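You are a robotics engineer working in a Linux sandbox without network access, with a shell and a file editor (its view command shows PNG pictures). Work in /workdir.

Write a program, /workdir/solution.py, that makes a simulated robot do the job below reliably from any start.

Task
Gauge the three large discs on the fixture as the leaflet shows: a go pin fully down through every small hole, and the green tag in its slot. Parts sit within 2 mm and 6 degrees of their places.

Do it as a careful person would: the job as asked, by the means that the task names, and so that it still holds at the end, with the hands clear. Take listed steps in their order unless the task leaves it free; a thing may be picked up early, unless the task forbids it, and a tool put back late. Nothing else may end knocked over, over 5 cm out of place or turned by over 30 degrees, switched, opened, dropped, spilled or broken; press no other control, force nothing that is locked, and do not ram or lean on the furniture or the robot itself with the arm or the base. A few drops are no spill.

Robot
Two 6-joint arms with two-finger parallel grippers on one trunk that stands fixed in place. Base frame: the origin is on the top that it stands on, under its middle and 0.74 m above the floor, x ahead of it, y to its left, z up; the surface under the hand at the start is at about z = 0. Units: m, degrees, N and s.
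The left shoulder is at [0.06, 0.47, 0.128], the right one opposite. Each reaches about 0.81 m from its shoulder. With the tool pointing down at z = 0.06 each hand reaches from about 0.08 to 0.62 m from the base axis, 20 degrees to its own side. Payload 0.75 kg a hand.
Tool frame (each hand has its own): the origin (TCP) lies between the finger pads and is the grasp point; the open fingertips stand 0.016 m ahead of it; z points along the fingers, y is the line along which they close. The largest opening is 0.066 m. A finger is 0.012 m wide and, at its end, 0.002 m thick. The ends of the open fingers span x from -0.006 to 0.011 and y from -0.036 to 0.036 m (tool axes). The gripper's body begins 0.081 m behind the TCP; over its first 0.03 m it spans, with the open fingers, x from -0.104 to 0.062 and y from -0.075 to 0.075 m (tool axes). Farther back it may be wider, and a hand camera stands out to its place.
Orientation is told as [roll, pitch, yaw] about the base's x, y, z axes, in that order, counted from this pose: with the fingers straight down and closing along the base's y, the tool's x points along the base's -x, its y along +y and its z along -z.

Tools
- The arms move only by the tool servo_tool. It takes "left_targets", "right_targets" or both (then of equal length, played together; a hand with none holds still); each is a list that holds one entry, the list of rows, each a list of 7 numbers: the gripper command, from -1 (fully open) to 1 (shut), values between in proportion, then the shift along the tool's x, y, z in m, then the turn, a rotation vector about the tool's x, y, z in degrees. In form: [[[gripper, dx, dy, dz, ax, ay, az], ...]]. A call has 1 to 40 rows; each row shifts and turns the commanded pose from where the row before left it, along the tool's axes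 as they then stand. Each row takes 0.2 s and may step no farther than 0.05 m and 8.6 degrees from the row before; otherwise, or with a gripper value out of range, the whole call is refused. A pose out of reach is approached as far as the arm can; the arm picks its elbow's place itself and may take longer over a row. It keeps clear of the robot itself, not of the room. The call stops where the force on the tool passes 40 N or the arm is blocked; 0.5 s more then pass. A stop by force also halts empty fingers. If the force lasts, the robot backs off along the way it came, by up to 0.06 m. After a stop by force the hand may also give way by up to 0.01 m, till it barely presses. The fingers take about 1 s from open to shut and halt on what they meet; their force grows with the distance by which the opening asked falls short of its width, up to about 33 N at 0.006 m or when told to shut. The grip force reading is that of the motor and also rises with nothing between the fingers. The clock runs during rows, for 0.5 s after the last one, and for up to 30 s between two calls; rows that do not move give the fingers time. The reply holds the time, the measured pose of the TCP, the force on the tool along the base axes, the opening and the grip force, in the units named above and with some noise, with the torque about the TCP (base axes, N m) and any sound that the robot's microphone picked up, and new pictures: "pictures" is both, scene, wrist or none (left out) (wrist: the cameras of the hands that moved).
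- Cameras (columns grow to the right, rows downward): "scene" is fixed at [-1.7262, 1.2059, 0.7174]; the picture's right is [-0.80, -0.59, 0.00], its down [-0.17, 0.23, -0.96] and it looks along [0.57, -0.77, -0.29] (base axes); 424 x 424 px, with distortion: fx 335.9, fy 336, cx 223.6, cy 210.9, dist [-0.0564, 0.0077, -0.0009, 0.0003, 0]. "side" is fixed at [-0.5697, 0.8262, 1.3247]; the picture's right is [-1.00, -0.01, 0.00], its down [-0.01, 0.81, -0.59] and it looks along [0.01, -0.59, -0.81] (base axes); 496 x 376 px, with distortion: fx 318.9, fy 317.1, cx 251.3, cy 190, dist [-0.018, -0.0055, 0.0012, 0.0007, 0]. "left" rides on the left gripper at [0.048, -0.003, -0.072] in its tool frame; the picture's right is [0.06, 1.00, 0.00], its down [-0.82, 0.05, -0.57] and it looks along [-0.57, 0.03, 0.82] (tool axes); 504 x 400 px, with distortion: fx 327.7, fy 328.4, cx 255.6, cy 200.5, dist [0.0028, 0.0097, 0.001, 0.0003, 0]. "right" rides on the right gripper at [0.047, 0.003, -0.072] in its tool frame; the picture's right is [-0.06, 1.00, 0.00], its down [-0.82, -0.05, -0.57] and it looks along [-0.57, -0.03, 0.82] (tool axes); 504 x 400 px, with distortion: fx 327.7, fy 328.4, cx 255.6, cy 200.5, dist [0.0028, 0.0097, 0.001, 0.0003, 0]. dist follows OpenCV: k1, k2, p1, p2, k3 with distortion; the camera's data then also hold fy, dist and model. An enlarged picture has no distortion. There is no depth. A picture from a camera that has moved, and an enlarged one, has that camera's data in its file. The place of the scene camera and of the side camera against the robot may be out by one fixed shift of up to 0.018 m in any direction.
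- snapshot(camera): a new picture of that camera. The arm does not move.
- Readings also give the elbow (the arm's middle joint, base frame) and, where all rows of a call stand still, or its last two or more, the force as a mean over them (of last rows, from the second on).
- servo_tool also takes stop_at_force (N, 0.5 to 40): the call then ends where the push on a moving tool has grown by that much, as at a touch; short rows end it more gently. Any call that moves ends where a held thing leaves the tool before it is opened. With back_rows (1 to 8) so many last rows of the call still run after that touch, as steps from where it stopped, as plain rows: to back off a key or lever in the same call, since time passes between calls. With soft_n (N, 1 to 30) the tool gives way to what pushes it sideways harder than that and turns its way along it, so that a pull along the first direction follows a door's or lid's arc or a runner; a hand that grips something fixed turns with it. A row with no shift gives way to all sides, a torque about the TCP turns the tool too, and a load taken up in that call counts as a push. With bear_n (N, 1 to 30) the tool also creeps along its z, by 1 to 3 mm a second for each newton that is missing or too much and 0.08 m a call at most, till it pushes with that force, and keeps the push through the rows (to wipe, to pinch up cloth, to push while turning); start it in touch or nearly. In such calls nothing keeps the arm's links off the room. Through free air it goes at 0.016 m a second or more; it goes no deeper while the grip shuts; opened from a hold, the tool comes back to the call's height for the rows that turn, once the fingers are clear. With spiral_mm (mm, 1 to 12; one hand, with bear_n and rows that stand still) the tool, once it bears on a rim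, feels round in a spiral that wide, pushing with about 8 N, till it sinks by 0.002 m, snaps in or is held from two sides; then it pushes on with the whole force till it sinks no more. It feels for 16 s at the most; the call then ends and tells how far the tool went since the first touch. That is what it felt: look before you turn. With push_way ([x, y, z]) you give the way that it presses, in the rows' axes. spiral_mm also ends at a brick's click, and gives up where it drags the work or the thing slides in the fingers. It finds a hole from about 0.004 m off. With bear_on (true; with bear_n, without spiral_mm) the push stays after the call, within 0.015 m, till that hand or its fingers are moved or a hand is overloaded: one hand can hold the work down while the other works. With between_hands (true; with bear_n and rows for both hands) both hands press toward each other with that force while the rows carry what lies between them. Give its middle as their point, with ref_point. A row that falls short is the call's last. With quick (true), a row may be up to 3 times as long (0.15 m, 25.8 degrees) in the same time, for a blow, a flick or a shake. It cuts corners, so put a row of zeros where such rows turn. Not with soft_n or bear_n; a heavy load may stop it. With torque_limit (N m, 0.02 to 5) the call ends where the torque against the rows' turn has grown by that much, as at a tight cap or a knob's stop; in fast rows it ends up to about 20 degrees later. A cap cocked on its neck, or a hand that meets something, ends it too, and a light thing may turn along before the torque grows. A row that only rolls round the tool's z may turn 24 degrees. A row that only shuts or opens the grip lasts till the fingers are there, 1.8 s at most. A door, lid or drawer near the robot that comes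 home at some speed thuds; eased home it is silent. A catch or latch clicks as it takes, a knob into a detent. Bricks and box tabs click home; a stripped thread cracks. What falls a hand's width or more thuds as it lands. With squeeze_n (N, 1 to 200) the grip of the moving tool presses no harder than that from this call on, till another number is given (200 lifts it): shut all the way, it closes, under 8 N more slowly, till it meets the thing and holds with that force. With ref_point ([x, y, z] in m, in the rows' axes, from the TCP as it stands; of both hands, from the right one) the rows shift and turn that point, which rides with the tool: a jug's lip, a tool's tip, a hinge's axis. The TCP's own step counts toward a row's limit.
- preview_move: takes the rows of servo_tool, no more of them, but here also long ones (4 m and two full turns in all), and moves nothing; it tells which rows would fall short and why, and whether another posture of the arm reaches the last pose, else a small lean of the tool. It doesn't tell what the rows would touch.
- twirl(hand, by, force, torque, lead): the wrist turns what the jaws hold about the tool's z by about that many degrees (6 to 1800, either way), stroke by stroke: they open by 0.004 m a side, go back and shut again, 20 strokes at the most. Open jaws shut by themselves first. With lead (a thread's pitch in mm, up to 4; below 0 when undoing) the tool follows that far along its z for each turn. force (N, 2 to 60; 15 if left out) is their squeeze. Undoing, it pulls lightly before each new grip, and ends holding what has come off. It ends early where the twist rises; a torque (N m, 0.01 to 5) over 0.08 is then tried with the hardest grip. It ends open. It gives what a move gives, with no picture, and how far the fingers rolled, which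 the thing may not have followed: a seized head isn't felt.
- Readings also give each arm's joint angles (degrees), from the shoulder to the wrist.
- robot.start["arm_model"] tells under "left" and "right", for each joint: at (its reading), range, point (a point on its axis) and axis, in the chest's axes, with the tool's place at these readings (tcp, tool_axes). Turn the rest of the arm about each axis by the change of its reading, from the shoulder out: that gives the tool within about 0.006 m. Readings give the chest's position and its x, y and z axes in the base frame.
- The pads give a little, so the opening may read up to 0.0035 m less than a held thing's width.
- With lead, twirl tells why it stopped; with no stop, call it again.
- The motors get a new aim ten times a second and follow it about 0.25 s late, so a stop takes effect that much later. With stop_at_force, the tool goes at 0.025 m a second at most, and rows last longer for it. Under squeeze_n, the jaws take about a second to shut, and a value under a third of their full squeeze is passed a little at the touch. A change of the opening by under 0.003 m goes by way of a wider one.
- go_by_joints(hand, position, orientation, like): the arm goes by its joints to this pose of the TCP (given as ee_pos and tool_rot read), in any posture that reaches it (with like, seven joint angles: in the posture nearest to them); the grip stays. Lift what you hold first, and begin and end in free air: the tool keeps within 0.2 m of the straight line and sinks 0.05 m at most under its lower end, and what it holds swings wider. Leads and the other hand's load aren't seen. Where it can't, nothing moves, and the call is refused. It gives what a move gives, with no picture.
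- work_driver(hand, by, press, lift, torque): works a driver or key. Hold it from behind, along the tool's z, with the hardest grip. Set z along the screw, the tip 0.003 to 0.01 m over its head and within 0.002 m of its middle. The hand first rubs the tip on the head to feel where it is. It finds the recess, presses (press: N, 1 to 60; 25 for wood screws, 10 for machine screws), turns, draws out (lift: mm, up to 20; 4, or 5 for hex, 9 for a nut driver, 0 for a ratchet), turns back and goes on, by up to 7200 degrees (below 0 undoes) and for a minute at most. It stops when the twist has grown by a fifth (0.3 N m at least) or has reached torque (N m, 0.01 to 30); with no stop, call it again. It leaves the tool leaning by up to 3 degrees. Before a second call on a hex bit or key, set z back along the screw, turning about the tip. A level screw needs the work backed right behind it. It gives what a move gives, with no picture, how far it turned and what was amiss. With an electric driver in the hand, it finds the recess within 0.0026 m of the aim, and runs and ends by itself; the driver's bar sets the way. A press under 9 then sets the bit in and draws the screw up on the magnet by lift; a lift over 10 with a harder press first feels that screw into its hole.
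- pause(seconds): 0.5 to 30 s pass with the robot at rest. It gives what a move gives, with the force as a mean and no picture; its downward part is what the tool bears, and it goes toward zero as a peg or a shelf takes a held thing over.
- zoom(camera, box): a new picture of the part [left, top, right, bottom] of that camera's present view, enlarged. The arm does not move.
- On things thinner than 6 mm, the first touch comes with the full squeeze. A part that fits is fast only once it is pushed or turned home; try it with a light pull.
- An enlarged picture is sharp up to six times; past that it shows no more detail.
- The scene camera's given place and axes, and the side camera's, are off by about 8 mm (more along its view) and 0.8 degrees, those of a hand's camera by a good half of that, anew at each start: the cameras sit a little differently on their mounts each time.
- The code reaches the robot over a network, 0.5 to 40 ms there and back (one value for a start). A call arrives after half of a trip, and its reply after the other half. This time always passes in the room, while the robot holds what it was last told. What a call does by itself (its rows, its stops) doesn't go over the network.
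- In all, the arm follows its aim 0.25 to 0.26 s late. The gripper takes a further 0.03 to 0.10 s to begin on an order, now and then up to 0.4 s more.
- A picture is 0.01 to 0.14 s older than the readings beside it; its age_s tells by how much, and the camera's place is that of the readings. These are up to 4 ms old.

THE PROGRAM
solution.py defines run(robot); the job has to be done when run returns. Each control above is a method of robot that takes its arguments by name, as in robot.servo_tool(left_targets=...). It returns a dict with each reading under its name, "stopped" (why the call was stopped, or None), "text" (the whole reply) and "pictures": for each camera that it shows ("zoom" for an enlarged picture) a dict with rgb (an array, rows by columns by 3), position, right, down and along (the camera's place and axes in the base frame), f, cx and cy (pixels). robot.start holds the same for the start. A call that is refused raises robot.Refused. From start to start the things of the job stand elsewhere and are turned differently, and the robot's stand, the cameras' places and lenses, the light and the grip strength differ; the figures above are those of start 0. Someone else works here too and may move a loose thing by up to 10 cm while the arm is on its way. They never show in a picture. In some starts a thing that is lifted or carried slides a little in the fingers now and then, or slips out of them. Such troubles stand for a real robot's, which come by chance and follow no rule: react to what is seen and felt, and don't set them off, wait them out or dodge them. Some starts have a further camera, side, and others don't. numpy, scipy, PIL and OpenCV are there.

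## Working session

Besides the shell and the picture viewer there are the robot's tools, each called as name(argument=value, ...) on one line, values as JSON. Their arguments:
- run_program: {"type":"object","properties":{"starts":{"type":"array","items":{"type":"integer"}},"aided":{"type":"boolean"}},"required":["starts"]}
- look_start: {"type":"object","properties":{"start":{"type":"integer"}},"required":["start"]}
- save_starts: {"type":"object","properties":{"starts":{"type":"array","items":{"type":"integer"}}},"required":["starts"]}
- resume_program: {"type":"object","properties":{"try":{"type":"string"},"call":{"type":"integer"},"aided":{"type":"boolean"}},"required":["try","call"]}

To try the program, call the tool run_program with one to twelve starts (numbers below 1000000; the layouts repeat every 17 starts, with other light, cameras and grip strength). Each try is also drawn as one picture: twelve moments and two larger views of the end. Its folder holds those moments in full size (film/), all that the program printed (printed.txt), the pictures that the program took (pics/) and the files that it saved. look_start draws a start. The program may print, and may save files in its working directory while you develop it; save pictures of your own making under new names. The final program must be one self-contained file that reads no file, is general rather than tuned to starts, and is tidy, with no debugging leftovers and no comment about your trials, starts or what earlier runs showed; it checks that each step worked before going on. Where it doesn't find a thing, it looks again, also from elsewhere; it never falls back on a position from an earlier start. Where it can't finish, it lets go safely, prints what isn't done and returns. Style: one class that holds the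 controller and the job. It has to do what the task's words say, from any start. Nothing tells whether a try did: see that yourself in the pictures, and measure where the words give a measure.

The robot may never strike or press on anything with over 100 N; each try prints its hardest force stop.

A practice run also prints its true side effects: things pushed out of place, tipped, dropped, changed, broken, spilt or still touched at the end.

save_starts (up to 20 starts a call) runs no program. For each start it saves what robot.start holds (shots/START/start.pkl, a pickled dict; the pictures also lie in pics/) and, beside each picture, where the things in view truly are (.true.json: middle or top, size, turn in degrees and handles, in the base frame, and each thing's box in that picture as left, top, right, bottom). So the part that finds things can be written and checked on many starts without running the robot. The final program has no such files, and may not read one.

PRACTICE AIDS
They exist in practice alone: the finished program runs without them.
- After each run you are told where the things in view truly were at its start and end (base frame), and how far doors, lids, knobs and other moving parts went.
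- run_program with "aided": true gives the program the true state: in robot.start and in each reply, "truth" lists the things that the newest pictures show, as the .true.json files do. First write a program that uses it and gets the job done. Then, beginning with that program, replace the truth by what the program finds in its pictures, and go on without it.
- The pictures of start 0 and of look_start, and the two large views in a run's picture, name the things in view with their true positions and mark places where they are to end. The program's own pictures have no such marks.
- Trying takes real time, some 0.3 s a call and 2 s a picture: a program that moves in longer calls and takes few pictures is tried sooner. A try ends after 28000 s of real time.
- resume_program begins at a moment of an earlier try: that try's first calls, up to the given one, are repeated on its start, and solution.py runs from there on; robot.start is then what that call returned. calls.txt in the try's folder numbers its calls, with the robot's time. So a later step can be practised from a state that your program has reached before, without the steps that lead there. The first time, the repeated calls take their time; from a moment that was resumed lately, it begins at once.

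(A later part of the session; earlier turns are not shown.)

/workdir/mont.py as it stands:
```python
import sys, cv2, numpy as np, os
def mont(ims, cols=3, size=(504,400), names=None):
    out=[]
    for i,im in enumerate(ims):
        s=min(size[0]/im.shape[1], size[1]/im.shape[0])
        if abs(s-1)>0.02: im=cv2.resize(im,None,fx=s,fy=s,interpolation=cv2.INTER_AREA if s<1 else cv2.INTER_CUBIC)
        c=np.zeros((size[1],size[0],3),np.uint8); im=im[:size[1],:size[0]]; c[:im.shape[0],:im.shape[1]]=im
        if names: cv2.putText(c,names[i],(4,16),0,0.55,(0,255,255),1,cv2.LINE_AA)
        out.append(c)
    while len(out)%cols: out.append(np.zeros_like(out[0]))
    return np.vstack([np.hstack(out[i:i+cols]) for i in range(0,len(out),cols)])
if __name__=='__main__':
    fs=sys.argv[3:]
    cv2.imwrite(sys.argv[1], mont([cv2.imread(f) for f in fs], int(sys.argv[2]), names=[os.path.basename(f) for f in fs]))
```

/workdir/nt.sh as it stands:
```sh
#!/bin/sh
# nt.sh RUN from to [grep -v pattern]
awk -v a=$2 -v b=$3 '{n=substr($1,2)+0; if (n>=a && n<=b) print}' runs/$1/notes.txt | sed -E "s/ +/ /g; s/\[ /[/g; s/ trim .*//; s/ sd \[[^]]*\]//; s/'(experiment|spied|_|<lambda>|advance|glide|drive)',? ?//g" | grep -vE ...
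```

```bash
cd /workdir && W=230 ./nt.sh 020_start106 729 830
```

```text
[729 p194] ease (0.0 -0.0 -13.1 F1) (-0.3 -0.2 -4.8 F-7) (-0.7 -0.0 0.9 F-7)
[729 p194] ===== tag 1 from left t 1172.2
[731 p194] STOPPED ['put', 'insert', 'travel', 'move', ] DEV SLIP in row 3
[732 p194] ease (0.0 -0.0 -6.0 F-2) (-1.4 0.8 1.3 F-6)
[732 p194] ===== tag 1 from None t 1176.8
[732 p194] SEARCH tag 1
[734 p195] see left fixture 786 0.88 innov [0. -0.1 0.5 0.1 -0.3 0.1] at [317.6 45.2 0.6]
[734 p195] see left stand 236 0.94 innov [0.3 -0.4 -0.8 0.2 0.2 -0.1] at [218.4 308.7 -2.5]
[734 p195] stray 708 0.48 [267.3 274.7 16. ] tilt 178 way -110
[737 p197] see left fixture 364 0.89 innov [-1.2 1.2 2.4 0.3 -0.8 0.4] at [317.5 44.9 0.6]
[737 p197] see left stand 344 0.96 innov [0.8 -1.3 -2.1 -0.4 0.6 -0.2] at [219.1 309. -2.5]
[737 p197] stray 648 0.6 [264. 269.8 51.3] tilt 179 way 87
[737 p197] PLAN left tag cost 9.48 lean -125.0 heading -87.14 q [14. -1. 151. 84. 51. -143.] strain 0.1 gap 11.32
[737 p197] PLAN right tag cost 26.43 lean 130.0 heading -87.03 q [69. 67. 26. 29. 41. 142.] strain 5.49 gap -1.09
[737 p197] ===== tag 1 from stand t 1186.4
[737 p197] PLAN left tag cost 9.48 lean -125.0 heading -87.14 q [14. -1. 151. 84. 51. -143.] strain 0.1 gap 11.32
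[740 p199] see left fixture 1189 0.73 innov [-0.1 0.8 2.3 0.1 -0.2 0.3] at [318.1 46. 0.8]
[740 p199] see left rack 552 0.63 innov [-9.7 -18.3 8.7 0.1 0.7 0.2] at [198.7 -227.4 56.7]
[740 p199] stray 1 0.63 [262.7 279.3 53.2] tilt 179 way 75 moved [-0.2 -9.6 -1.8 0.1 0.3 -0.1]
[743 p199] settle True 2 from [1.1 -2.3 0.7] to [-1.8 0.1 -0.2] [-0.1 0.2 -0.5]
[745 p201] see left fixture 841 0.72 innov [-0.1 -0.2 -1.9 0.1 0.1 -0.1] at [313.9 43.5 0.2]
[745 p201] see left rack 131 0.77 innov [2.4 -0.6 1.8 0.4 -0.1 0. ] at [196.4 -230. 56.5]
[745 p201] stray 1 0.53 [261.4 272.1 51.9] tilt 179 way 47 moved [-0.2 5.8 1.2 -0.9 -0. 0.3]
[746 p201] settle True 1 from [-2.1 7.4 2.1] to [-0.1 -0.1 0.3] [-0.1 0.2 0.1]
[751 p201] ease (-0.2 -0.2 38.1 F4) (-1.8 -0.5 31.1 F3) (-0.4 -0.7 23.4 F4) (-0.8 -1.1 15.4 F4) (-1.3 -0.9 7.6 F4) (-0.5 -0.4 -0.9 F4)
[752 p201] fingers 0 1.3 24.7
[754 p203] see left fixture 139 0.91 innov [-3.9 -0.7 10.1 1.4 -1.5 -0.5] at [340.1 59.7 3.8]
[754 p203] see left stand 157 0.9 innov [2.8 2.7 -5.8 -1.1 0.4 0.7] at [221.5 310.3 -0.3]
[754 p203] stray 1 0.55 [268.3 277.1 48.3] tilt 175 way 112 moved [1.1 -0.5 3.6 4.4 -1.8 -1.3]
[756 p203] ease (0.1 0.3 -13.0 F2) (3.2 -0.3 -1.2 F-7) (3.7 -0.3 2.4 F-5)
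[756 p203] ===== tag 1 from left t 1214.7
[756 p203] LAY tag 1 lean -120.15
[759 p203] settle True 2 from [6.5 0.1 5.2] to [2.7 -0.7 0.8] [-0.2 -0.3 0. ]
[763 p203] ease (2.7 -0.7 20.8 F3) (0.9 0.5 16.3 F5) (-0.3 0.7 12.9 F3) (-0.2 -0.6 7.8 F4) (0.0 -0.2 3.9 F9)
[764 p203] fingers 66.0 65.5 0.0
[768 p203] ease (0.0 0.0 -30.0 F1) (-1.3 0.3 -20.9 F-6) (-1.5 1.0 -16.0 F-6) (-0.8 -0.2 -6.7 F-5) (-0.9 -0.1 1.2 F-6)
[768 p203] LAY done True [212. -9. 37.] tilt 105 way 75
[768 p203] ===== tag 1 from None t 1238.6
[768 p203] SEARCH tag 1
[770 p204] see left fixture 421 0.91 innov [-0.8 0. 0.1 0.2 0. -0. ] at [330.9 54.2 2.6]
[770 p204] see left rack 435 0.99 innov [6.7 8.7 0.6 0.1 0.2 0.5] at [233. -230.2 60.3]
[770 p204] stray 692 0.62 [220.1 11.2 41.8] tilt 56 way -115
[773 p206] see left fixture 381 0.9 innov [0.4 0.6 0.6 0.1 -0.2 0.1] at [340.7 60.3 3.9]
[773 p206] see left rack 365 0.98 innov [0.3 0.5 -0.8 0.1 0.3 0. ] at [234.9 -230.1 60.5]
[773 p206] stray 524 0.59 [222.4 12.5 43. ] tilt 53 way -115
[773 p206] PLAN left tag cost 0.32 lean 25.0 heading -97.64 q [82. 43. 62. -26. 95. -9.] strain 0.06 gap 45.82
[773 p206] PLAN right tag cost 1.75 lean -10.0 heading 78.89 q [83. 14. 122. -82. 19. 71.] strain 0.34 gap 22.07
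[773 p206] ===== tag 1 from fixture t 1247.4
[773 p206] PLAN left tag cost 0.32 lean 25.0 heading -97.64 q [82. 43. 62. -26. 95. -9.] strain 0.06 gap 45.82
[776 p208] see left fixture 433 0.92 innov [-0.6 -0.4 -1.1 0.2 0.2 0.1] at [338.3 58.8 3.5]
[776 p208] see left rack 51 1.0 innov [1.6 -0.2 -1.5 -0.4 0.5 -0. ] at [233.3 -231.7 60.4]
[776 p208] stray 1 0.41 [228.2 9.5 36.8] tilt 124 way 60 moved [-4.4 7.6 -4. 179.3 -6.1 -7.5]
[776 p208] ===== tag 1 from None t 1254.5
[776 p208] SEARCH tag 1
[778 p209] see left fixture 506 0.91 innov [-0.9 0.2 0.1 0.1 0.1 -0.1] at [336.9 58. 3.3]
[778 p209] see left rack 371 0.98 innov [-0.8 0.2 -0.7 0.1 0.1 0.2] at [231.2 -231.3 60.2]
[778 p209] stray 916 0.62 [222.7 1. 18.4] tilt 50 way -119
[781 p211] see left fixture 282 0.97 innov [0.3 0.3 -0.3 0.2 -0.1 0. ] at [337.4 58.3 3.4]
[781 p211] see left rack 291 0.96 innov [0.1 -0.1 -0.4 -0. 0.1 -0.1] at [231.6 -231.3 60.2]
[781 p211] stray 616 0.68 [222.4 7.4 20.6] tilt 1 way 123
[781 p211] PLAN left tag cost 0.2 lean 20.0 heading -104.83 q [64. 22. 101. 19. 42. -53.] strain 0.01 gap 18.46
[781 p211] PLAN right tag cost 0.09 lean 20.0 heading 72.0 q [76. 19. 105. -4. 37. 6.] strain 0.02 gap 19.04
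[781 p211] ===== tag 1 from fixture t 1265.3
[782 p211] PLAN right tag cost 0.09 lean 20.0 heading 72.0 q [76. 19. 105. -4. 37. 6.] strain 0.02 gap 19.04
[785 p213] see right fixture 483 0.77 innov [0.3 0.9 -0.1 0. 0.2 -0. ] at [305. 40.5 0.2]
[785 p213] see right stand 314 0.82 innov [-7.8 -14.4 3.1 -0. -0.1 -0.6] at [209.4 303.6 -3. ]
[785 p213] stray 1 0.71 [186.4 -5.9 24.9] tilt 4 way 75 moved [1.3 2.4 4.3 2.6 -0.8 -0.2]
[788 p213] settle True 2 from [1.3 -3.3 -3.4] to [0.8 0.2 0.9] [-0. 0.1 -0.1]
[790 p215] see right fixture 153 0.92 innov [-0.4 0.6 0.7 0.2 0.1 -0.1] at [305.4 40.3 0.2]
[790 p215] see right stand 182 0.83 innov [-0.5 -0.9 0.6 -0.1 -0. -0. ] at [208.3 304. -3. ]
[790 p215] stray 1 0.76 [184.9 -8.7 27.5] tilt 177 way 71 moved [0.2 3.3 2.4 173.2 0.3 0.2]
[791 p215] TEXT ['pick', 'settle', ] right hand out of reach, approached as far as the arm can: row 8 (row 8: joint 5 at its end (1 is at the shoulder); short by 0.002 m and 8.0 degrees)
[791 p215] settle False 1 from [-8.3 -26.5 14.2] to [-11. -33.6 12.8] [114.2 -36.7 0.2]
[791 p215] ===== tag 1 from fixture t 1288.4
[791 p215] PLAN right tag cost 10.43 lean -160.0 heading 71.94 q [75. 22. 103. -3. 32. 5.] strain 0.04 gap 10.74
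[792 p215] TEXT ['pick', 'travel', 'move', ] right hand out of reach, approached as far as the arm can: row 1 (row 1: joint 5 at its end (1 is at the shoulder); short by 0.023 m and 1.0 degrees)
[792 p215] ===== tag 1 from fixture t 1289.8
[792 p215] PLAN right tag cost 10.43 lean -160.0 heading 71.94 q [75. 22. 103. -3. 32. 5.] strain 0.04 gap 10.74
[793 p215] TEXT ['pick', 'travel', 'move', ] right hand out of reach, approached as far as the arm can: row 1 (row 1: joint 5 at its end (1 is at the shoulder); short by 0.018 m and 1.0 degrees)
[793 p215] ===== tag 1 from fixture t 1290.7
[793 p215] PLAN right tag cost 10.43 lean -160.0 heading 71.94 q [75. 22. 103. -3. 32. 5.] strain 0.04 gap 10.74
[794 p215] TEXT ['pick', 'travel', 'move', ] right hand out of reach, approached as far as the arm can: row 1 (row 1: joint 5 at its end (1 is at the shoulder); short by 0.019 m and 1.0 degrees)
[794 p215] ===== tag 1 from fixture t 1291.6
[794 p215] PLAN right tag cost 10.43 lean -160.0 heading 71.94 q [75. 22. 103. -3. 32. 5.] strain 0.04 gap 10.74
[795 p215] TEXT ['pick', 'travel', 'move', ] right hand out of reach, approached as far as the arm can: row 1 (row 1: joint 5 at its end (1 is at the shoulder); short by 0.015 m and 1.0 degrees)
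[795 p215] ===== tag 1 from fixture t 1292.6
[795 p215] PLAN right tag cost 10.43 lean -160.0 heading 71.94 q [75. 22. 103. -3. 32. 5.] strain 0.04 gap 10.74
[796 p215] TEXT ['pick', 'travel', 'move', ] right hand out of reach, approached as far as the arm can: row 1 (row 1: joint 5 at its end (1 is at the shoulder); short by 0.008 m and 1.0 degrees)
[796 p215] ===== tag 1 from fixture t 1293.6
[796 p215] PLAN right tag cost 10.43 lean -160.0 heading 71.94 q [75. 22. 103. -3. 32. 5.] strain 0.04 gap 10.74
[797 p215] TEXT ['pick', 'travel', 'move', ] right hand out of reach, approached as far as the arm can: row 1 (row 1: joint 5 at its end (1 is at the shoulder); short by 0.007 m and 1.0 degrees)
[797 p215] ===== tag 1 from fixture t 1294.5
[797 p215] PLAN right tag cost 10.43 lean -160.0 heading 71.94 q [75. 22. 103. -3. 32. 5.] strain 0.04 gap 10.74
[798 p215] TEXT ['pick', 'travel', 'move', ] right hand out of reach, approached as far as the arm can: row 1 (row 1: joint 5 at its end (1 is at the shoulder); short by 0.004 m and 1.0 degrees)
[798 p215] ===== tag 1 from fixture t 1295.5
[798 p215] PLAN right tag cost 10.43 lean -160.0 heading 71.94 q [75. 22. 103. -3. 32. 5.] strain 0.04 gap 10.74
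[799 p215] TEXT ['pick', 'travel', 'move', ] right hand out of reach, approached as far as the arm can: row 1 (row 1: joint 5 at its end (1 is at the shoulder); short by 0.003 m and 1.0 degrees)
[799 p215] ===== tag 1 from fixture t 1296.5
[799 p215] PLAN right tag cost 10.43 lean -160.0 heading 71.94 q [75. 22. 103. -3. 32. 5.] strain 0.04 gap 10.74
[802 p217] see right fixture 462 0.77 innov [0.1 0.4 0.1 0.1 0.1 -0.1] at [305.4 40.3 0.2]
[802 p217] see right stand 307 0.81 innov [0.7 0.6 -0.5 -0. -0. 0.1] at [208.9 304.5 -3. ]
[802 p217] stray 1 0.72 [182.6 -17. 34.2] tilt 179 way -104 moved [-0.4 -8.2 -7.1 4.5 -0. -0.3]
[806 p217] settle True 3 from [-4.3 1.2 12.1] to [-0.6 -1.1 2.1] [0.3 0.3 -0.1]
[808 p219] see right fixture 188 0.93 innov [-0. 1.2 0.1 0.9 0.3 0.1] at [305.4 40.3 0.2]
[808 p219] see right stand 256 0.87 innov [0.4 -1.1 0.7 -0.5 -0.3 -0. ] at [209.1 305.9 -3. ]
[808 p219] stray 1 0.66 [181.6 -18.4 36.8] tilt 174 way -107 moved [0.5 -1.6 -2.6 4.7 -0. -0.2]
[809 p219] settle True 1 from [-0. 1.4 1.3] to [0.3 0.2 1.2] [0.1 0. -0.1]
[814 p219] ease (0.5 0.1 39.1 F3) (-0.1 -0.6 32.3 F4) (-0.0 0.3 23.8 F5) (-0.1 0.9 15.6 F4) (-0.5 0.0 8.4 F5) (-0.4 0.9 0.2 F4)
[815 p219] fingers 0 1.3 25.0
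[817 p221] see right stand 101 0.78 innov [-8.3 14. 11.1 10.8 -1.4 -0.2] at [215.4 308.9 1.2]
[817 p221] stray 1 0.31 [182.8 -17.7 24.5] tilt 15 way 77 moved [-0.1 2.1 12.2 -171. -1.2 -1.7]
[819 p221] ease (0.0 0.0 -12.9 F6) (0.1 0.2 -4.6 F-7) (-0.0 -0.4 0.7 F-7)
[819 p221] GIVE UP too many tries tag 1
```

```bash
cd /workdir && python3 show.py 020_start106 4 0.9 196 199 203 204 206 208 211 213 215 217 219 221
```

```text
(no output)
```

View /workdir/my/a.png

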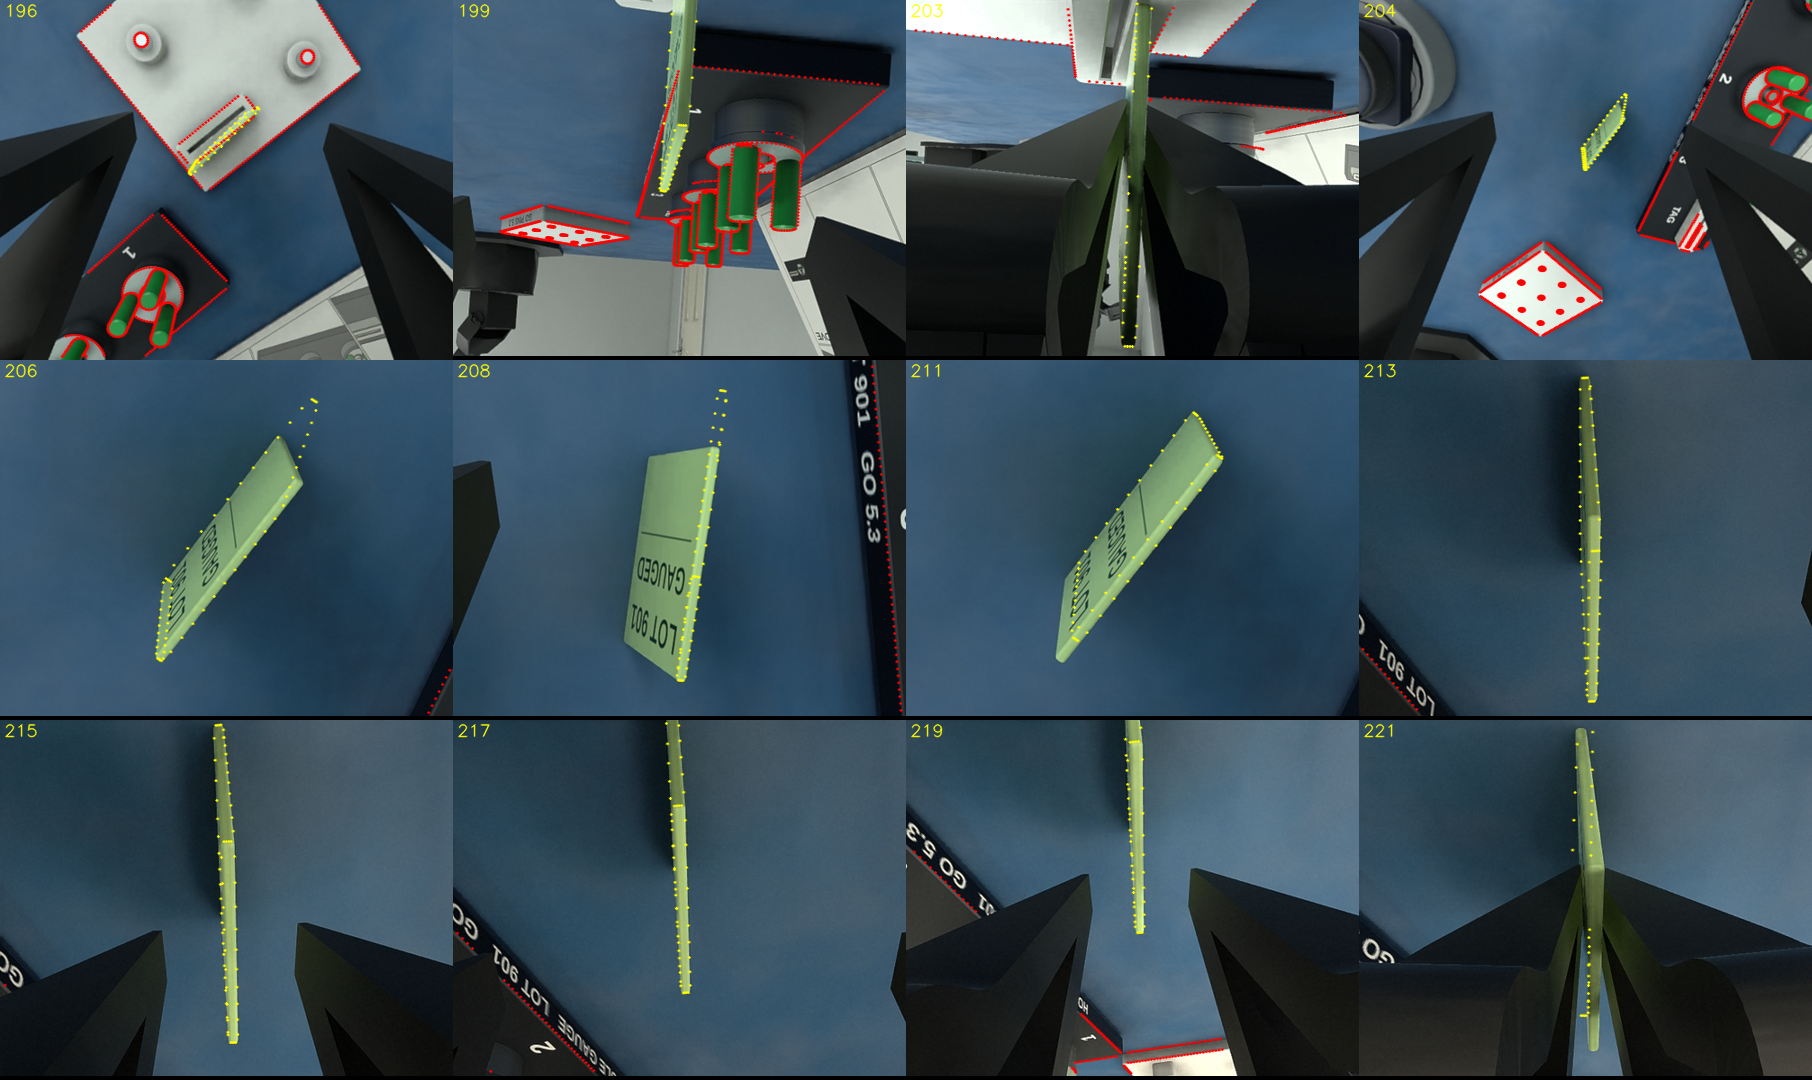

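```bash
cd /workdir && grep -n "===== pin 9" runs/020_start107/notes.txt | head -3; W=210 ./nt.sh 020_start107 640 760 "see |settle True" | head -90
```

```text
486:[645 p178] ===== pin 9 from rack t 1032.6
497:[658 p182] ===== pin 9 from None t 1052.2
507:[663 p185] ===== pin 9 from rack t 1065.1
[640 p177] fingers 20.0 20.4 0.1
[643 p177] ease (0.1 0.0 -26.0 F0) (0.3 2.4 -13.8 F-5) (-0.9 1.8 -5.1 F-6) (-1.6 1.6 0.5 F-6)
[645 p178] measure pin 8 True 56 [0.92 0.53 0.49 0.44] 0.92 [0.2 -0.3 0.7 0.8 -0.7 100. ]
[645 p178] ===== pin 9 from rack t 1032.6
[645 p178] PLAN right pin cost 17.64 lean 55.0 heading -10.57 q [31. 29. 98. 21. 78. 33.] strain 0.0 gap -5.86
[648 p180] stray 1 0.65 [320.9 -219.9 2.2] tilt 87 way -10 moved [1.9 -0.1 -3.1 -0.9 0.9 -0. ]
[651 p182] stray 1 0.68 [321.8 -219.8 4.6] tilt 86 way -10 moved [-2.4 -0.1 0.8 0. -0.5 -0. ]
[653 p182] ease (-1.8 0.9 32.4 F3) (-1.2 1.0 24.9 F4) (-1.2 1.0 20.5 F12)
[658 p182] ease (-0.1 -0.0 -31.9 F12) (0.8 1.1 -29.4 F-6) (-0.1 0.6 -21.8 F-5) (0.1 0.9 -13.4 F-6) (-0.3 0.4 -5.0 F-5) (-0.3 0.3 0.1 F-7)
[658 p182] ===== pin 9 from None t 1052.2
[658 p182] SEARCH pin 9
[660 p183] stray 929 0.72 [322.3 -219.6 2. ] tilt 87 way -10
[663 p185] stray 635 0.67 [322.2 -219.8 5.4] tilt 82 way -10
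[663 p185] PLAN left pin cost 38.76 lean 125.0 heading -15.5 q [76. 67. 34. -42. 40. 97.] strain 2.25 gap -7.68
[663 p185] PLAN right pin cost 15.66 lean 55.0 heading -10.67 q [33. 27. 99. 18. 76. 37.] strain 0.0 gap -5.57
[663 p185] ===== pin 9 from rack t 1065.1
[663 p185] PLAN right pin cost 15.66 lean 55.0 heading -10.67 q [33. 27. 99. 18. 76. 37.] strain 0.0 gap -5.57
[666 p187] stray 1 0.65 [321.6 -220.1 3.8] tilt 86 way -10 moved [1.5 -0.3 -0.8 -0.8 3.8 0. ]
[669 p189] stray 1 0.64 [321.8 -219.9 4.9] tilt 86 way -10 moved [-1. 0. 0.2 -0. -0.3 0. ]
[672 p189] ease (-1.8 1.3 33.7 F4) (-1.3 1.6 25.5 F4) (-1.1 0.9 19.9 F9) (-1.1 0.9 19.7 F14)
[677 p189] ease (-0.0 -0.1 -31.9 F14) (1.1 0.0 -29.4 F-6) (0.5 -0.2 -22.2 F-6) (0.4 -0.2 -14.3 F-6) (0.2 -0.1 -6.2 F-5) (0.2 0.2 1.0 F-5)
[677 p189] ===== pin 9 from None t 1096.0
[677 p189] SEARCH pin 9
[679 p190] stray 902 0.73 [321.9 -220.3 7.2] tilt 82 way -11
[682 p192] stray 633 0.64 [321.5 -219.8 7.8] tilt 83 way -10
[682 p192] PLAN left pin cost 27.21 lean 125.0 heading -14.96 q [76. 68. 30. -39. 43. 94.] strain 3.36 gap -5.11
[682 p192] PLAN right pin cost 11.83 lean 55.0 heading -13.23 q [38. 35. 87. 9. 91. 54.] strain 0.01 gap -2.94
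[682 p192] ===== pin 9 from rack t 1108.6
[682 p192] PLAN right pin cost 11.83 lean 55.0 heading -13.23 q [38. 35. 87. 9. 91. 54.] strain 0.01 gap -2.94
[685 p194] stray 1 0.66 [321.5 -221. 3.8] tilt 86 way -9 moved [3.9 -0.8 -0.5 -1.4 3.7 -0. ]
[689 p196] stray 1 0.63 [321.7 -220.2 5.3] tilt 86 way -9 moved [-1.5 0.5 0.2 -0.1 -0.3 -0. ]
[692 p196] ease (-0.1 1.4 32.8 F2) (-1.6 0.2 25.0 F4) (-1.0 0.5 17.9 F4) (-0.8 0.8 15.3 F13)
[697 p196] ease (-0.0 -0.0 -32.0 F13) (-0.3 -0.5 -30.0 F-5) (0.5 -0.2 -22.8 F-6) (0.0 -0.8 -15.6 F-6) (1.2 0.1 -6.8 F-6) (1.0 0.0 0.6 F-6)
[697 p196] ===== pin 9 from None t 1141.8
[697 p196] SEARCH pin 9
[699 p197] stray 950 0.74 [322. -219.9 4.6] tilt 79 way -11
[702 p199] stray 634 0.65 [322.1 -219.5 3.3] tilt 86 way -10
[702 p199] PLAN left pin cost 74.78 lean 130.0 heading -12.7 q [77. 72. 24. -42. 47. 96.] strain 7.91 gap -9.55
[702 p199] PLAN right pin cost 19.45 lean 90.0 heading -10.08 q [45. 13. 117. -5. 48. 58.] strain 0.0 gap -5.4
[702 p199] ===== pin 9 from rack t 1155.1
[702 p199] PLAN right pin cost 19.45 lean 90.0 heading -10.08 q [45. 13. 117. -5. 48. 58.] strain 0.0 gap -5.4
[705 p201] stray 1 0.67 [322.2 -220. 6.6] tilt 95 way -10 moved [-3.2 -0.3 0. -0.3 9. -0. ]
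[708 p203] stray 1 0.64 [323.3 -220.4 4.8] tilt 96 way -10 moved [1.7 0. 1.3 -0. 1.4 -0. ]
[712 p203] ease (-0.6 0.2 33.2 F1) (-1.5 -0.6 27.0 F3) (-0.9 -0.3 20.3 F10) (-0.9 -0.1 20.1 F16)
[717 p203] ease (-0.0 -0.0 -32.0 F16) (-0.7 -0.3 -28.5 F-6) (-0.3 0.0 -21.1 F-5) (0.0 0.6 -12.7 F-6) (-0.2 0.3 -4.3 F-7) (-0.1 -0.1 0.8 F-6)
[717 p203] ===== pin 9 from None t 1187.5
[717 p203] SEARCH pin 9
[719 p204] stray 930 0.73 [321.8 -220.3 7.4] tilt 81 way -11
[722 p206] stray 610 0.67 [322.2 -219.6 4.6] tilt 82 way -11
[722 p206] PLAN left pin cost 57.12 lean 120.0 heading -16.61 q [74. 64. 40. -35. 33. 94.] strain 1.09 gap -9.3
[722 p206] PLAN right pin cost 16.95 lean 55.0 heading -11.36 q [35. 28. 97. 15. 78. 41.] strain 0.0 gap -5.58
[722 p206] ===== pin 9 from rack t 1200.2
[722 p206] PLAN right pin cost 16.95 lean 55.0 heading -11.36 q [35. 28. 97. 15. 78. 41.] strain 0.0 gap -5.58
[725 p208] stray 1 0.67 [321.9 -220.1 3.9] tilt 86 way -10 moved [0.5 -0.5 -0.7 -0.5 4.3 0. ]
[728 p210] stray 1 0.66 [321.8 -220.1 4.8] tilt 86 way -10 moved [-0.9 0.1 0.1 -0.1 0.2 0. ]
[731 p210] ease (-1.2 -0.3 34.1 F4) (-0.4 -0.1 26.5 F4) (-0.7 0.0 19.2 F6) (-0.5 0.4 18.8 F20)
[736 p210] ease (0.0 -0.0 -32.0 F20) (0.3 -0.8 -29.9 F-5) (0.1 -0.4 -21.8 F-5) (-0.1 0.1 -14.1 F-6) (-0.1 -0.1 -5.2 F-5) (0.5 0.6 0.9 F-6)
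[736 p210] ===== pin 9 from None t 1232.2
[736 p210] SEARCH pin 9
[738 p211] stray 902 0.73 [321.8 -219.6 2.8] tilt 88 way -10
[741 p213] stray 659 0.64 [322.3 -219.6 4. ] tilt 81 way -11
[741 p213] PLAN left pin cost 71.38 lean 120.0 heading -17.1 q [74. 63. 41. -37. 31. 96.] strain 0.96 gap -10.02
[741 p213] PLAN right pin cost 17.79 lean 55.0 heading -11.55 q [35. 28. 97. 15. 78. 42.] strain 0.0 gap -5.59
[741 p213] ===== pin 9 from rack t 1244.4
[741 p213] PLAN right pin cost 17.79 lean 55.0 heading -11.55 q [35. 28. 97. 15. 78. 42.] strain 0.0 gap -5.59
[744 p215] stray 1 0.67 [321.9 -220. 4.2] tilt 85 way -10 moved [-0.3 -0.5 -0.6 -0.6 4.4 -0. ]
[748 p217] stray 1 0.63 [322.1 -220.1 4.7] tilt 86 way -10 moved [-0.6 0.1 0. 0. 0.4 0. ]
[751 p217] ease (-0.2 0.0 33.7 F2) (-0.8 -0.0 26.8 F3) (-0.5 -0.0 19.1 F6) (-0.3 0.4 18.7 F19)
[756 p217] ease (0.0 -0.0 -32.0 F19) (0.6 0.3 -28.8 F-5) (-0.1 -0.2 -21.6 F-6) (-0.9 -0.5 -14.1 F-7) (0.6 0.5 -6.3 F-6) (0.5 0.5 1.2 F-6)
[756 p217] ===== pin 9 from None t 1276.0
[756 p217] SEARCH pin 9
[758 p218] stray 929 0.73 [321.9 -219.5 2. ] tilt 88 way -10
```

```bash
cd /workdir && grep -n "===== pin 1 " runs/020_start108/notes.txt | head -3; W=210 ./nt.sh 020_start108 85 150 "see |settle True" | head -50; echo; grep -n "===== pin [39] " runs/020_start109/notes.txt | cut -c1-60 | tr '\n' ' '; grep -n "STOP" runs/020_start109/notes.txt | grep -v "DEV SLIP" | cut -c1-300
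```

```text
64:[70 p25] ===== pin 1 from rack t 133.2
74:[84 p28] ===== pin 1 from right t 152.4
77:[87 p28] ===== pin 1 from None t 159.1
[86 p28] STOPPED ['put', 'insert', 'travel', 'move', ] DEV SLIP in row 11
[87 p28] ease (0.0 -0.0 -6.0 F-3) (1.9 0.2 4.9 F-6)
[87 p28] ===== pin 1 from None t 159.1
[87 p28] SEARCH pin 1
[89 p29] stray none
[91 p30] stray 1123 0.43 [6.5 -60.1 10.4] tilt 65 way -48
[94 p32] stray 656 0.62 [3. -56.3 4.7] tilt 98 way 103
[94 p32] PLAN left pin cost 20.99 lean -115.0 heading -77.04 q [92. 60. 34. 4. 102. 16.] strain 5.13 gap -1.06
[94 p32] PLAN right pin cost 15.89 lean -125.0 heading -76.51 q [96. 11. 125. 11. 17. 163.] strain 1.5 gap -1.06
[94 p32] ===== pin 1 from fixture t 176.0
[94 p32] PLAN right pin cost 15.89 lean -125.0 heading -76.51 q [96. 11. 125. 11. 17. 163.] strain 1.5 gap -1.06
[97 p34] stray 1 0.53 [3.4 -55. 10.1] tilt 86 way 106 moved [-5.5 -0.6 0.4 -2.5 -12.3 -0.2]
[98 p34] TEXT ['pick', 'move', ] right hand out of reach, approached as far as the arm can: row 3 (row 3: the arm would meet the robot's body; short by 0.008 m and 0.0 degrees)
[98 p34] ===== pin 1 from fixture t 197.8
[98 p34] PLAN right pin cost 12.06 lean 130.0 heading -253.35 q [88. 11. 135. 109. 21. -117.] strain 0.85 gap 2.2
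[101 p36] stray 1 0.52 [5.5 -60.9 7.2] tilt 94 way 105 moved [2.5 -0.4 -6.5 1.3 7.9 -0. ]
[104 p38] stray 1 0.55 [4.2 -59. 5.8] tilt 93 way 104 moved [1.2 0.7 2.3 0.3 -1.3 0. ]
[105 p38] TEXT ['pick', 'settle', ] right hand out of reach, approached as far as the arm can: row 1 (row 1: the arm would meet the robot's body; short by 0.012 m and 3.0 degrees)
[105 p38] settle False 1 from [1.5 -2.8 0.3] to [1.4 -2.5 0.3] [-1.2 -0. -0.2]
[105 p38] ===== pin 1 from fixture t 210.1
[105 p38] PLAN right pin cost 14.35 lean -120.0 heading -75.61 q [96. 11. 126. 13. 16. 160.] strain 1.13 gap 0.16
[108 p40] stray 1 0.5 [3.7 -54.1 15.5] tilt 79 way 105 moved [-9.9 -0.7 4.4 -1. -13.5 -0.1]
[111 p40] TEXT ['pick', 'settle', ] right hand out of reach, approached as far as the arm can: row 6 (row 6: the arm would meet the robot's body; short by 0.006 m and 1.0 degrees)
[111 p40] settle False 2 from [0.1 2.3 5.3] to [3.7 2.9 5.4] [0.2 0.4 -1.1]
[111 p40] ===== pin 1 from fixture t 223.8
[111 p40] PLAN right pin cost 9.59 lean 100.0 heading -263.65 q [118. 21. 117. -63. 51. 59.] strain 0.12 gap 0.79
[112 p40] TEXT ['pick', 'travel', 'move', ] right hand out of reach, approached as far as the arm can: row 24 (row 24: the arm would meet the robot's body; short by 0.002 m and 8.0 degrees)
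[112 p40] ===== pin 1 from fixture t 231.1
[112 p40] PLAN right pin cost 9.59 lean 100.0 heading -263.65 q [118. 21. 117. -63. 51. 59.] strain 0.12 gap 0.79
[113 p40] TEXT ['pick', 'travel', 'move', ] right hand out of reach, approached as far as the arm can: row 1 (row 1: the arm would meet the robot's body; short by 0.008 m and 3.0 degrees)
[113 p40] ===== pin 1 from fixture t 233.8
[113 p40] PLAN right pin cost 9.59 lean 100.0 heading -263.65 q [118. 21. 117. -63. 51. 59.] strain 0.12 gap 0.79
[114 p40] TEXT ['pick', 'travel', 'move', ] right hand out of reach, approached as far as the arm can: row 1 (row 1: the arm would meet the robot's body; short by 0.009 m and 3.0 degrees)
[114 p40] ===== pin 1 from fixture t 236.6
[114 p40] PLAN right pin cost 9.59 lean 100.0 heading -263.65 q [118. 21. 117. -63. 51. 59.] strain 0.12 gap 0.79
[115 p40] TEXT ['pick', 'travel', 'move', ] right hand out of reach, approached as far as the arm can: row 1 (row 1: the arm would meet the robot's body; short by 0.009 m and 3.0 degrees)
[115 p40] ===== pin 1 from fixture t 239.8
[115 p40] PLAN right pin cost 9.59 lean 100.0 heading -263.65 q [118. 21. 117. -63. 51. 59.] strain 0.12 gap 0.79
[116 p40] TEXT ['pick', 'travel', 'move', ] right hand out of reach, approached as far as the arm can: row 1 (row 1: the arm would meet the robot's body; short by 0.009 m and 3.0 degrees)
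[116 p40] ===== pin 1 from fixture t 242.7
[116 p40] PLAN right pin cost 9.59 lean 100.0 heading -263.65 q [118. 21. 117. -63. 51. 59.] strain 0.12 gap 0.79
[117 p40] TEXT ['pick', 'travel', 'move', ] right hand out of reach, approached as far as the arm can: row 1 (row 1: the arm would meet the robot's body; short by 0.009 m and 3.0 degrees)
[117 p40] ===== pin 1 from fixture t 245.5
[117 p40] PLAN right pin cost 9.59 lean 100.0 heading -263.65 q [118. 21. 117. -63. 51. 59.] strain 0.12 gap 0.79
[118 p40] TEXT ['pick', 'travel', 'move', ] right hand out of reach, approached as far as the arm can: row 1 (row 1: the arm would meet the robot's body; short by 0.009 m and 3.0 degrees)
[118 p40] ===== pin 1 from fixture t 249.0
[118 p40] PLAN right pin cost 9.59 lean 100.0 heading -263.65 q [118. 21. 117. -63. 51. 59.] strain 0.12 gap 0.79
[119 p40] TEXT ['pick', 'travel', 'move', ] right hand out of reach, approached as far as the arm can: row 1 (row 1: the arm would meet the robot's body; short by 0.009 m and 3.0 degrees)
[119 p40] ===== pin 1 from fixture t 252.3
[119 p40] PLAN right pin cost 9.59 lean 100.0 heading -263.65 q [118. 21. 117. -63. 51. 59.] strain 0.12 gap 0.79

126:[168 p47] ===== pin 3 from rack t 270.2 136:[180 p50] ===== pin 3 from right t 285.5 139:[183 p50] ===== pin 3 from None t 290.1 149:[188 p53] ===== pin 3 from fixture t 301.4 160:[201 p57] ===== pin 3 from None t 333.1 170:[206 p60] ===== pin 3 from fixture t 345.3 181:[219 p64] ===== pin 3 from None t 376.7 191:[224 p67] ===== pin 3 from fixture t 390.3 202:[238 p71] ===== pin 3 from None t 423.1 212:[243 p74] ===== pin 3 from fixture t 436.4 224:[259 p80] ===== pin 3 from right t 468.7 231:[270 p80] ===== pin 3 from None t 489.7 240:[275 p83] ===== pin 3 from fixture t 502.8 250:[293 p89] =====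 pin 3 from right t 536.3 530:[675 p190] ===== pin 9 from rack t 1104.4 546:[693 p196] ===== pin 9 from right t 1129.2 550:[695 p196] ===== pin 9 from None t 1137.1 559:[700 p199] ===== pin 9 from rack t 1149.3 571:[718 p205] ===== pin 9 from right t 1184.4 578:[728 p205] ===== pin 9 from None t 1205.0 587:[733 p208] ===== pin 9 from fixture t 1219.5 590:[734 p208] ===== pin 9 from fixture t 1233.5 593:[735 p208] ===== pin 9 from fixture t 1237.6 596:[736 p208] ===== pin 9 from fixture t 1242.1 599:[737 p208] ===== pin 9 from fixture t 1246.1 602:[738 p208] ===== pin 9 from fixture t 1250.1 605:[739 p208] ===== pin 9 from fixture t 1254.2 608:[740 p208] ===== pin 9 from fixture t 1257.0 611:[741 p208] ===== pin 9 from fixture t 1261.0 614:[742 p208] ===== pin 9 from fixture t 1264.9 617:[743 p208] ===== pin 9 from fixture t 1268.5 620:[744 p208] ===== pin 9 from fixture t 1272.3 566:[713 p203] STOPPED ['experiment', 'spied', '_', '<lambda>', 'advance', 'pick', 'spied', '_', '<lambda>', 'ease', 'glide', 'drive'] stopped in row 2 (right hand): the force on the tool passed its limit at 47 N (the readings are from after the stop); the commanded pose is now the measured one
```

```bash
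cd /workdir && W=210 ./nt.sh 020_start109 183 295 "see |settle True" | head -60; echo ...; W=240 ./nt.sh 020_start109 695 736 "see |settle True"
```

```text
[183 p50] ease (0.0 0.0 -6.0 F-2) (1.2 -1.2 4.6 F-6)
[183 p50] ===== pin 3 from None t 290.1
[183 p50] SEARCH pin 3
[185 p51] stray 682 0.68 [179.5 -115.3 5.5] tilt 64 way -54
[188 p53] stray 706 0.68 [180.8 -116.6 3.4] tilt 85 way -47
[188 p53] PLAN left pin cost 11.19 lean 100.0 heading -45.5 q [81. 49. 55. -9. 64. 38.] strain 0.09 gap -1.98
[188 p53] PLAN right pin cost 9.26 lean 50.0 heading -46.55 q [52. 15. 124. 50. 48. 61.] strain 0.0 gap -2.26
[188 p53] ===== pin 3 from fixture t 301.4
[188 p53] PLAN right pin cost 9.26 lean 50.0 heading -46.55 q [52. 15. 124. 50. 48. 61.] strain 0.0 gap -2.26
[191 p55] stray 1 0.65 [180.8 -116.6 0.6] tilt 88 way -47 moved [2.7 -0.3 -0.6 0.2 2.6 0. ]
[194 p57] stray 1 0.67 [181.3 -117.2 3.5] tilt 88 way -47 moved [-2.8 -0. 0.9 -0.1 -0.3 0. ]
[196 p57] ease (0.4 2.0 34.1 F4) (0.6 2.2 28.2 F10) (0.8 3.5 27.9 F15)
[201 p57] ease (0.0 0.1 -31.9 F15) (2.5 1.2 -26.0 F-6) (2.1 1.0 -17.7 F-7) (1.5 0.4 -10.1 F-6) (0.8 -0.2 -1.9 F-7) (0.5 0.0 1.3 F-7)
[201 p57] ===== pin 3 from None t 333.1
[201 p57] SEARCH pin 3
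[203 p58] stray 779 0.57 [183.5 -120. 8.8] tilt 150 way -23
[206 p60] stray 779 0.65 [181.9 -116.9 3.5] tilt 84 way -45
[206 p60] PLAN left pin cost 11.15 lean 100.0 heading -44.22 q [81. 48. 56. -11. 63. 41.] strain 0.09 gap -1.93
[206 p60] PLAN right pin cost 7.15 lean 50.0 heading -45.41 q [52. 15. 123. 48. 48. 62.] strain 0.0 gap -1.93
[206 p60] ===== pin 3 from fixture t 345.3
[206 p60] PLAN right pin cost 7.15 lean 50.0 heading -45.41 q [52. 15. 123. 48. 48. 62.] strain 0.0 gap -1.93
[209 p62] stray 1 0.65 [181. -117. 1.4] tilt 88 way -47 moved [1.9 -1.1 -1.5 1.6 3.8 0.1]
[212 p64] stray 1 0.68 [181.6 -117.4 3.8] tilt 87 way -47 moved [-2.4 0.2 0.8 0. -0.3 0. ]
[214 p64] ease (0.1 1.7 33.4 F4) (-0.0 2.0 28.2 F9) (0.4 2.7 27.8 F12)
[219 p64] ease (0.2 0.1 -32.0 F12) (2.2 1.1 -26.3 F-7) (2.1 0.5 -17.9 F-6) (1.3 0.3 -10.5 F-6) (1.7 1.0 -2.2 F-7) (1.0 0.5 1.3 F-6)
[219 p64] ===== pin 3 from None t 376.7
[219 p64] SEARCH pin 3
[221 p65] stray 780 0.6 [184. -115.9 -1.7] tilt 89 way -47
[224 p67] stray 610 0.64 [182.8 -117.2 3.9] tilt 88 way -46
[224 p67] PLAN left pin cost 10.99 lean 100.0 heading -44.85 q [80. 51. 50. -7. 69. 37.] strain 0.16 gap -1.58
[224 p67] PLAN right pin cost 8.18 lean 55.0 heading -46.19 q [52. 15. 123. 47. 48. 64.] strain 0.0 gap -2.28
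[224 p67] ===== pin 3 from fixture t 390.3
[224 p67] PLAN right pin cost 8.18 lean 55.0 heading -46.19 q [52. 15. 123. 47. 48. 64.] strain 0.0 gap -2.28
[227 p69] stray 1 0.67 [183.5 -117.4 1.1] tilt 88 way -47 moved [2.7 -0.1 -0. 0.8 -0.4 0. ]
[230 p71] stray 1 0.69 [184.3 -118. 4.6] tilt 87 way -47 moved [-3.5 0.2 1.2 -0.1 -1. 0. ]
[233 p71] ease (-0.9 0.9 32.9 F4) (-0.4 1.3 25.2 F4) (-0.5 0.5 16.8 F5) (1.2 2.4 12.8 F12)
[238 p71] ease (-0.0 0.1 -31.9 F12) (0.9 1.6 -26.3 F-7) (0.1 0.9 -17.9 F-7) (0.0 0.5 -10.4 F-6) (-0.2 0.2 -2.6 F-8) (0.3 0.5 1.3 F-6)
[238 p71] ===== pin 3 from None t 423.1
[238 p71] SEARCH pin 3
[240 p72] stray 755 0.46 [184.8 -114.9 -5.6] tilt 85 way -48
[243 p74] stray 683 0.66 [183.5 -117.5 4.7] tilt 95 way -46
[243 p74] PLAN left pin cost 10.78 lean 110.0 heading -44.13 q [81. 48. 56. -10. 64. 40.] strain 0.09 gap -0.96
[243 p74] PLAN right pin cost 9.63 lean -65.0 heading -225.58 q [55. 14. 121. 42. 47. -110.] strain 0.0 gap -0.96
[243 p74] ===== pin 3 from fixture t 436.4
[243 p74] PLAN right pin cost 9.63 lean -65.0 heading -225.58 q [55. 14. 121. 42. 47. -110.] strain 0.0 gap -0.96
[246 p76] stray 1 0.67 [184.6 -118. 5.5] tilt 91 way -47 moved [-0.7 -0.5 -0.6 1.2 -4. 0. ]
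[249 p78] stray 1 0.68 [185.4 -119. 6.4] tilt 91 way -47 moved [-0.9 -0.1 1.2 -0.3 -0.2 -0. ]
[254 p78] ease (0.3 2.0 36.0 F4) (-0.3 1.1 27.6 F4) (-0.1 0.9 18.6 F4) (0.3 0.9 11.0 F4) (-0.4 0.3 3.2 F4) (-0.1 0.6 2.7 F14)
[255 p78] fingers 0 10.4 33.2
[257 p80] stray 1 0.52 [185.6 -119.4 7.4] tilt 89 way -48 moved [-1. -0.1 0.4 1.3 -1.3 0. ]
[259 p80] ease (0.0 0.1 -13.0 F13) (0.1 1.2 -7.3 F-8) (0.1 1.1 0.8 F-7)
[259 p80] ===== pin 3 from right t 468.7
[259 p80] LAY pin 3 lean -62.96
[265 p80] ease (0.6 -0.2 21.1 F4) (0.8 0.5 16.3 F4) (0.6 -0.0 12.6 F4) (-0.0 0.8 7.9 F4) (-0.0 0.1 3.4 F4) (0.1 0.9 0.9 F8)
[266 p80] fingers 66.0 66.0 0.0
[270 p80] ease (-0.0 0.0 -30.0 F0) (-0.9 0.5 -20.9 F-7) (-0.9 1.0 -13.2 F-7) (-1.3 -0.1 -5.2 F-6) (-0.1 -0.2 0.9 F-6)
[270 p80] LAY done True [87. -203. 0.] tilt 68 way 45
[270 p80] ===== pin 3 from None t 489.7
[270 p80] SEARCH pin 3
[272 p81] stray 659 0.7 [110.4 -176.7 6.9] tilt 39 way 40
...
[695 p196] STOPPED ['put', 'lay_down', 'travel', 'move', ] DEV SLIP in row 3
[695 p196] LAY done False [-36. 0. 20.] tilt 102 way 0
[695 p196] ===== pin 9 from None t 1137.1
[695 p196] SEARCH pin 9
[697 p197] stray 611 0.54 [134.7 -321.7 11.6] tilt 148 way -113
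[700 p199] stray 682 0.66 [132.8 -321.3 4. ] tilt 81 way -96
[700 p199] PLAN left pin cost 118.73 lean 55.0 heading -91.32 q [91. 75. 11. -1. 120. -1.] strain 57.01 gap -1.35
[700 p199] PLAN right pin cost 10.31 lean -85.0 heading 83.68 q [66. -16. 153. -2. 47. -16.] strain 0.23 gap -1.35
[700 p199] ===== pin 9 from rack t 1149.3
[700 p199] PLAN right pin cost 10.31 lean -85.0 heading 83.68 q [66. -16. 153. -2. 47. -16.] strain 0.23 gap -1.35
[703 p201] stray 1 0.57 [133.3 -318.1 -0.7] tilt 90 way -97 moved [3.8 0.3 -5.7 0.7 8.9 0.1]
[708 p203] stray 1 0.63 [133.9 -318.9 1.2] tilt 89 way -98 moved [-1.9 0.8 0.6 1.2 -0.7 -0. ]
[713 p203] STOPPED ['pick', 'ease', ] stopped in row 2 (right hand): the force on the tool passed its limit at 47 N (the readings are from after the stop); the commanded pose is now the measured one
[713 p203] ease (0.3 -0.5 34.3 F2) (0.4 -0.9 26.5 F4) (0.5 -0.9 18.0 F5) (-0.2 0.0 10.5 F4) (0.1 -0.1 6.9 F5)
[714 p203] fingers 0 10.4 33.1
[716 p205] stray 1 0.38 [134.9 -315.9 -2.9] tilt 93 way -100 moved [4.1 0.5 -3.1 2.1 4.2 0. ]
[718 p205] ease (0.0 -0.0 -13.0 F0) (-0.9 -1.5 -6.0 F-7) (-0.5 -1.2 1.1 F-6)
[718 p205] ===== pin 9 from right t 1184.4
[718 p205] LAY pin 9 lean -85.26
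[723 p205] ease (-1.2 -2.7 17.4 F4) (-0.8 -1.7 12.6 F3) (-0.3 0.4 8.2 F3) (0.3 0.4 3.6 F4) (0.3 -0.5 -0.9 F4)
[724 p205] fingers 66.0 66.0 0.0
[728 p205] ease (-0.0 0.0 -30.0 F1) (-1.0 -1.5 -23.9 F-7) (-1.1 -1.4 -15.6 F-6) (-1.1 -0.3 -8.2 F-6) (-0.4 -0.1 -0.1 F-7)
[728 p205] LAY done True [119. -193. 0.] tilt 76 way 105
[728 p205] ===== pin 9 from None t 1205.0
[728 p205] SEARCH pin 9
[730 p206] stray 708 0.61 [105.9 -149.2 0.2] tilt 76 way 107
[733 p208] stray 683 0.7 [106.1 -153.3 5.2] tilt 91 way 105
[733 p208] PLAN left pin cost 8.99 lean -65.0 heading -71.01 q [98. 45. 64. -15. 48. 35.] strain 0.08 gap -0.38
[733 p208] PLAN right pin cost 6.99 lean 55.0 heading -254.57 q [88. 30. 97. -10. 87. -13.] strain 1.99 gap -0.38
[733 p208] ===== pin 9 from fixture t 1219.5
[733 p208] PLAN right pin cost 6.99 lean 55.0 heading -254.57 q [88. 30. 97. -10. 87. -13.] strain 1.99 gap -0.38
[734 p208] TEXT ['pick', 'travel', 'move', ] right hand out of reach, approached as far as the arm can: row 15 (row 15: the arm would meet the robot's body; short by 0.002 m and 5.0 degrees)
[734 p208] ===== pin 9 from fixture t 1233.5
[734 p208] PLAN right pin cost 7.18 lean 55.0 heading -254.57 q [88. 30. 97. -10. 87. -13.] strain 2.08 gap -0.38
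[735 p208] TEXT ['pick', 'travel', 'move', ] right hand out of reach, approached as far as the arm can: row 1 (row 1: the arm would meet the robot's body; short by 0.004 m and 1.0 degrees)
[735 p208] ===== pin 9 from fixture t 1237.6
[735 p208] PLAN right pin cost 7.18 lean 55.0 heading -254.57 q [88. 30. 97. -10. 87. -13.] strain 2.08 gap -0.38
[736 p208] TEXT ['pick', 'travel', 'move', ] right hand out of reach, approached as far as the arm can: row 1 (row 1: the arm would meet the robot's body; short by 0.004 m and 1.0 degrees)
[736 p208] ===== pin 9 from fixture t 1242.1
[736 p208] PLAN right pin cost 7.18 lean 55.0 heading -254.57 q [88. 30. 97. -10. 87. -13.] strain 2.08 gap -0.38
```

```bash
cd /workdir && python3 show.py 020_start109 4 0.9 52 55 57 64 198 201 203 205 207 208 && cp my/a.png my/b.png && python3 show.py 020_start107 4 0.9 184 186 188 189
```

```text
(no output)
```

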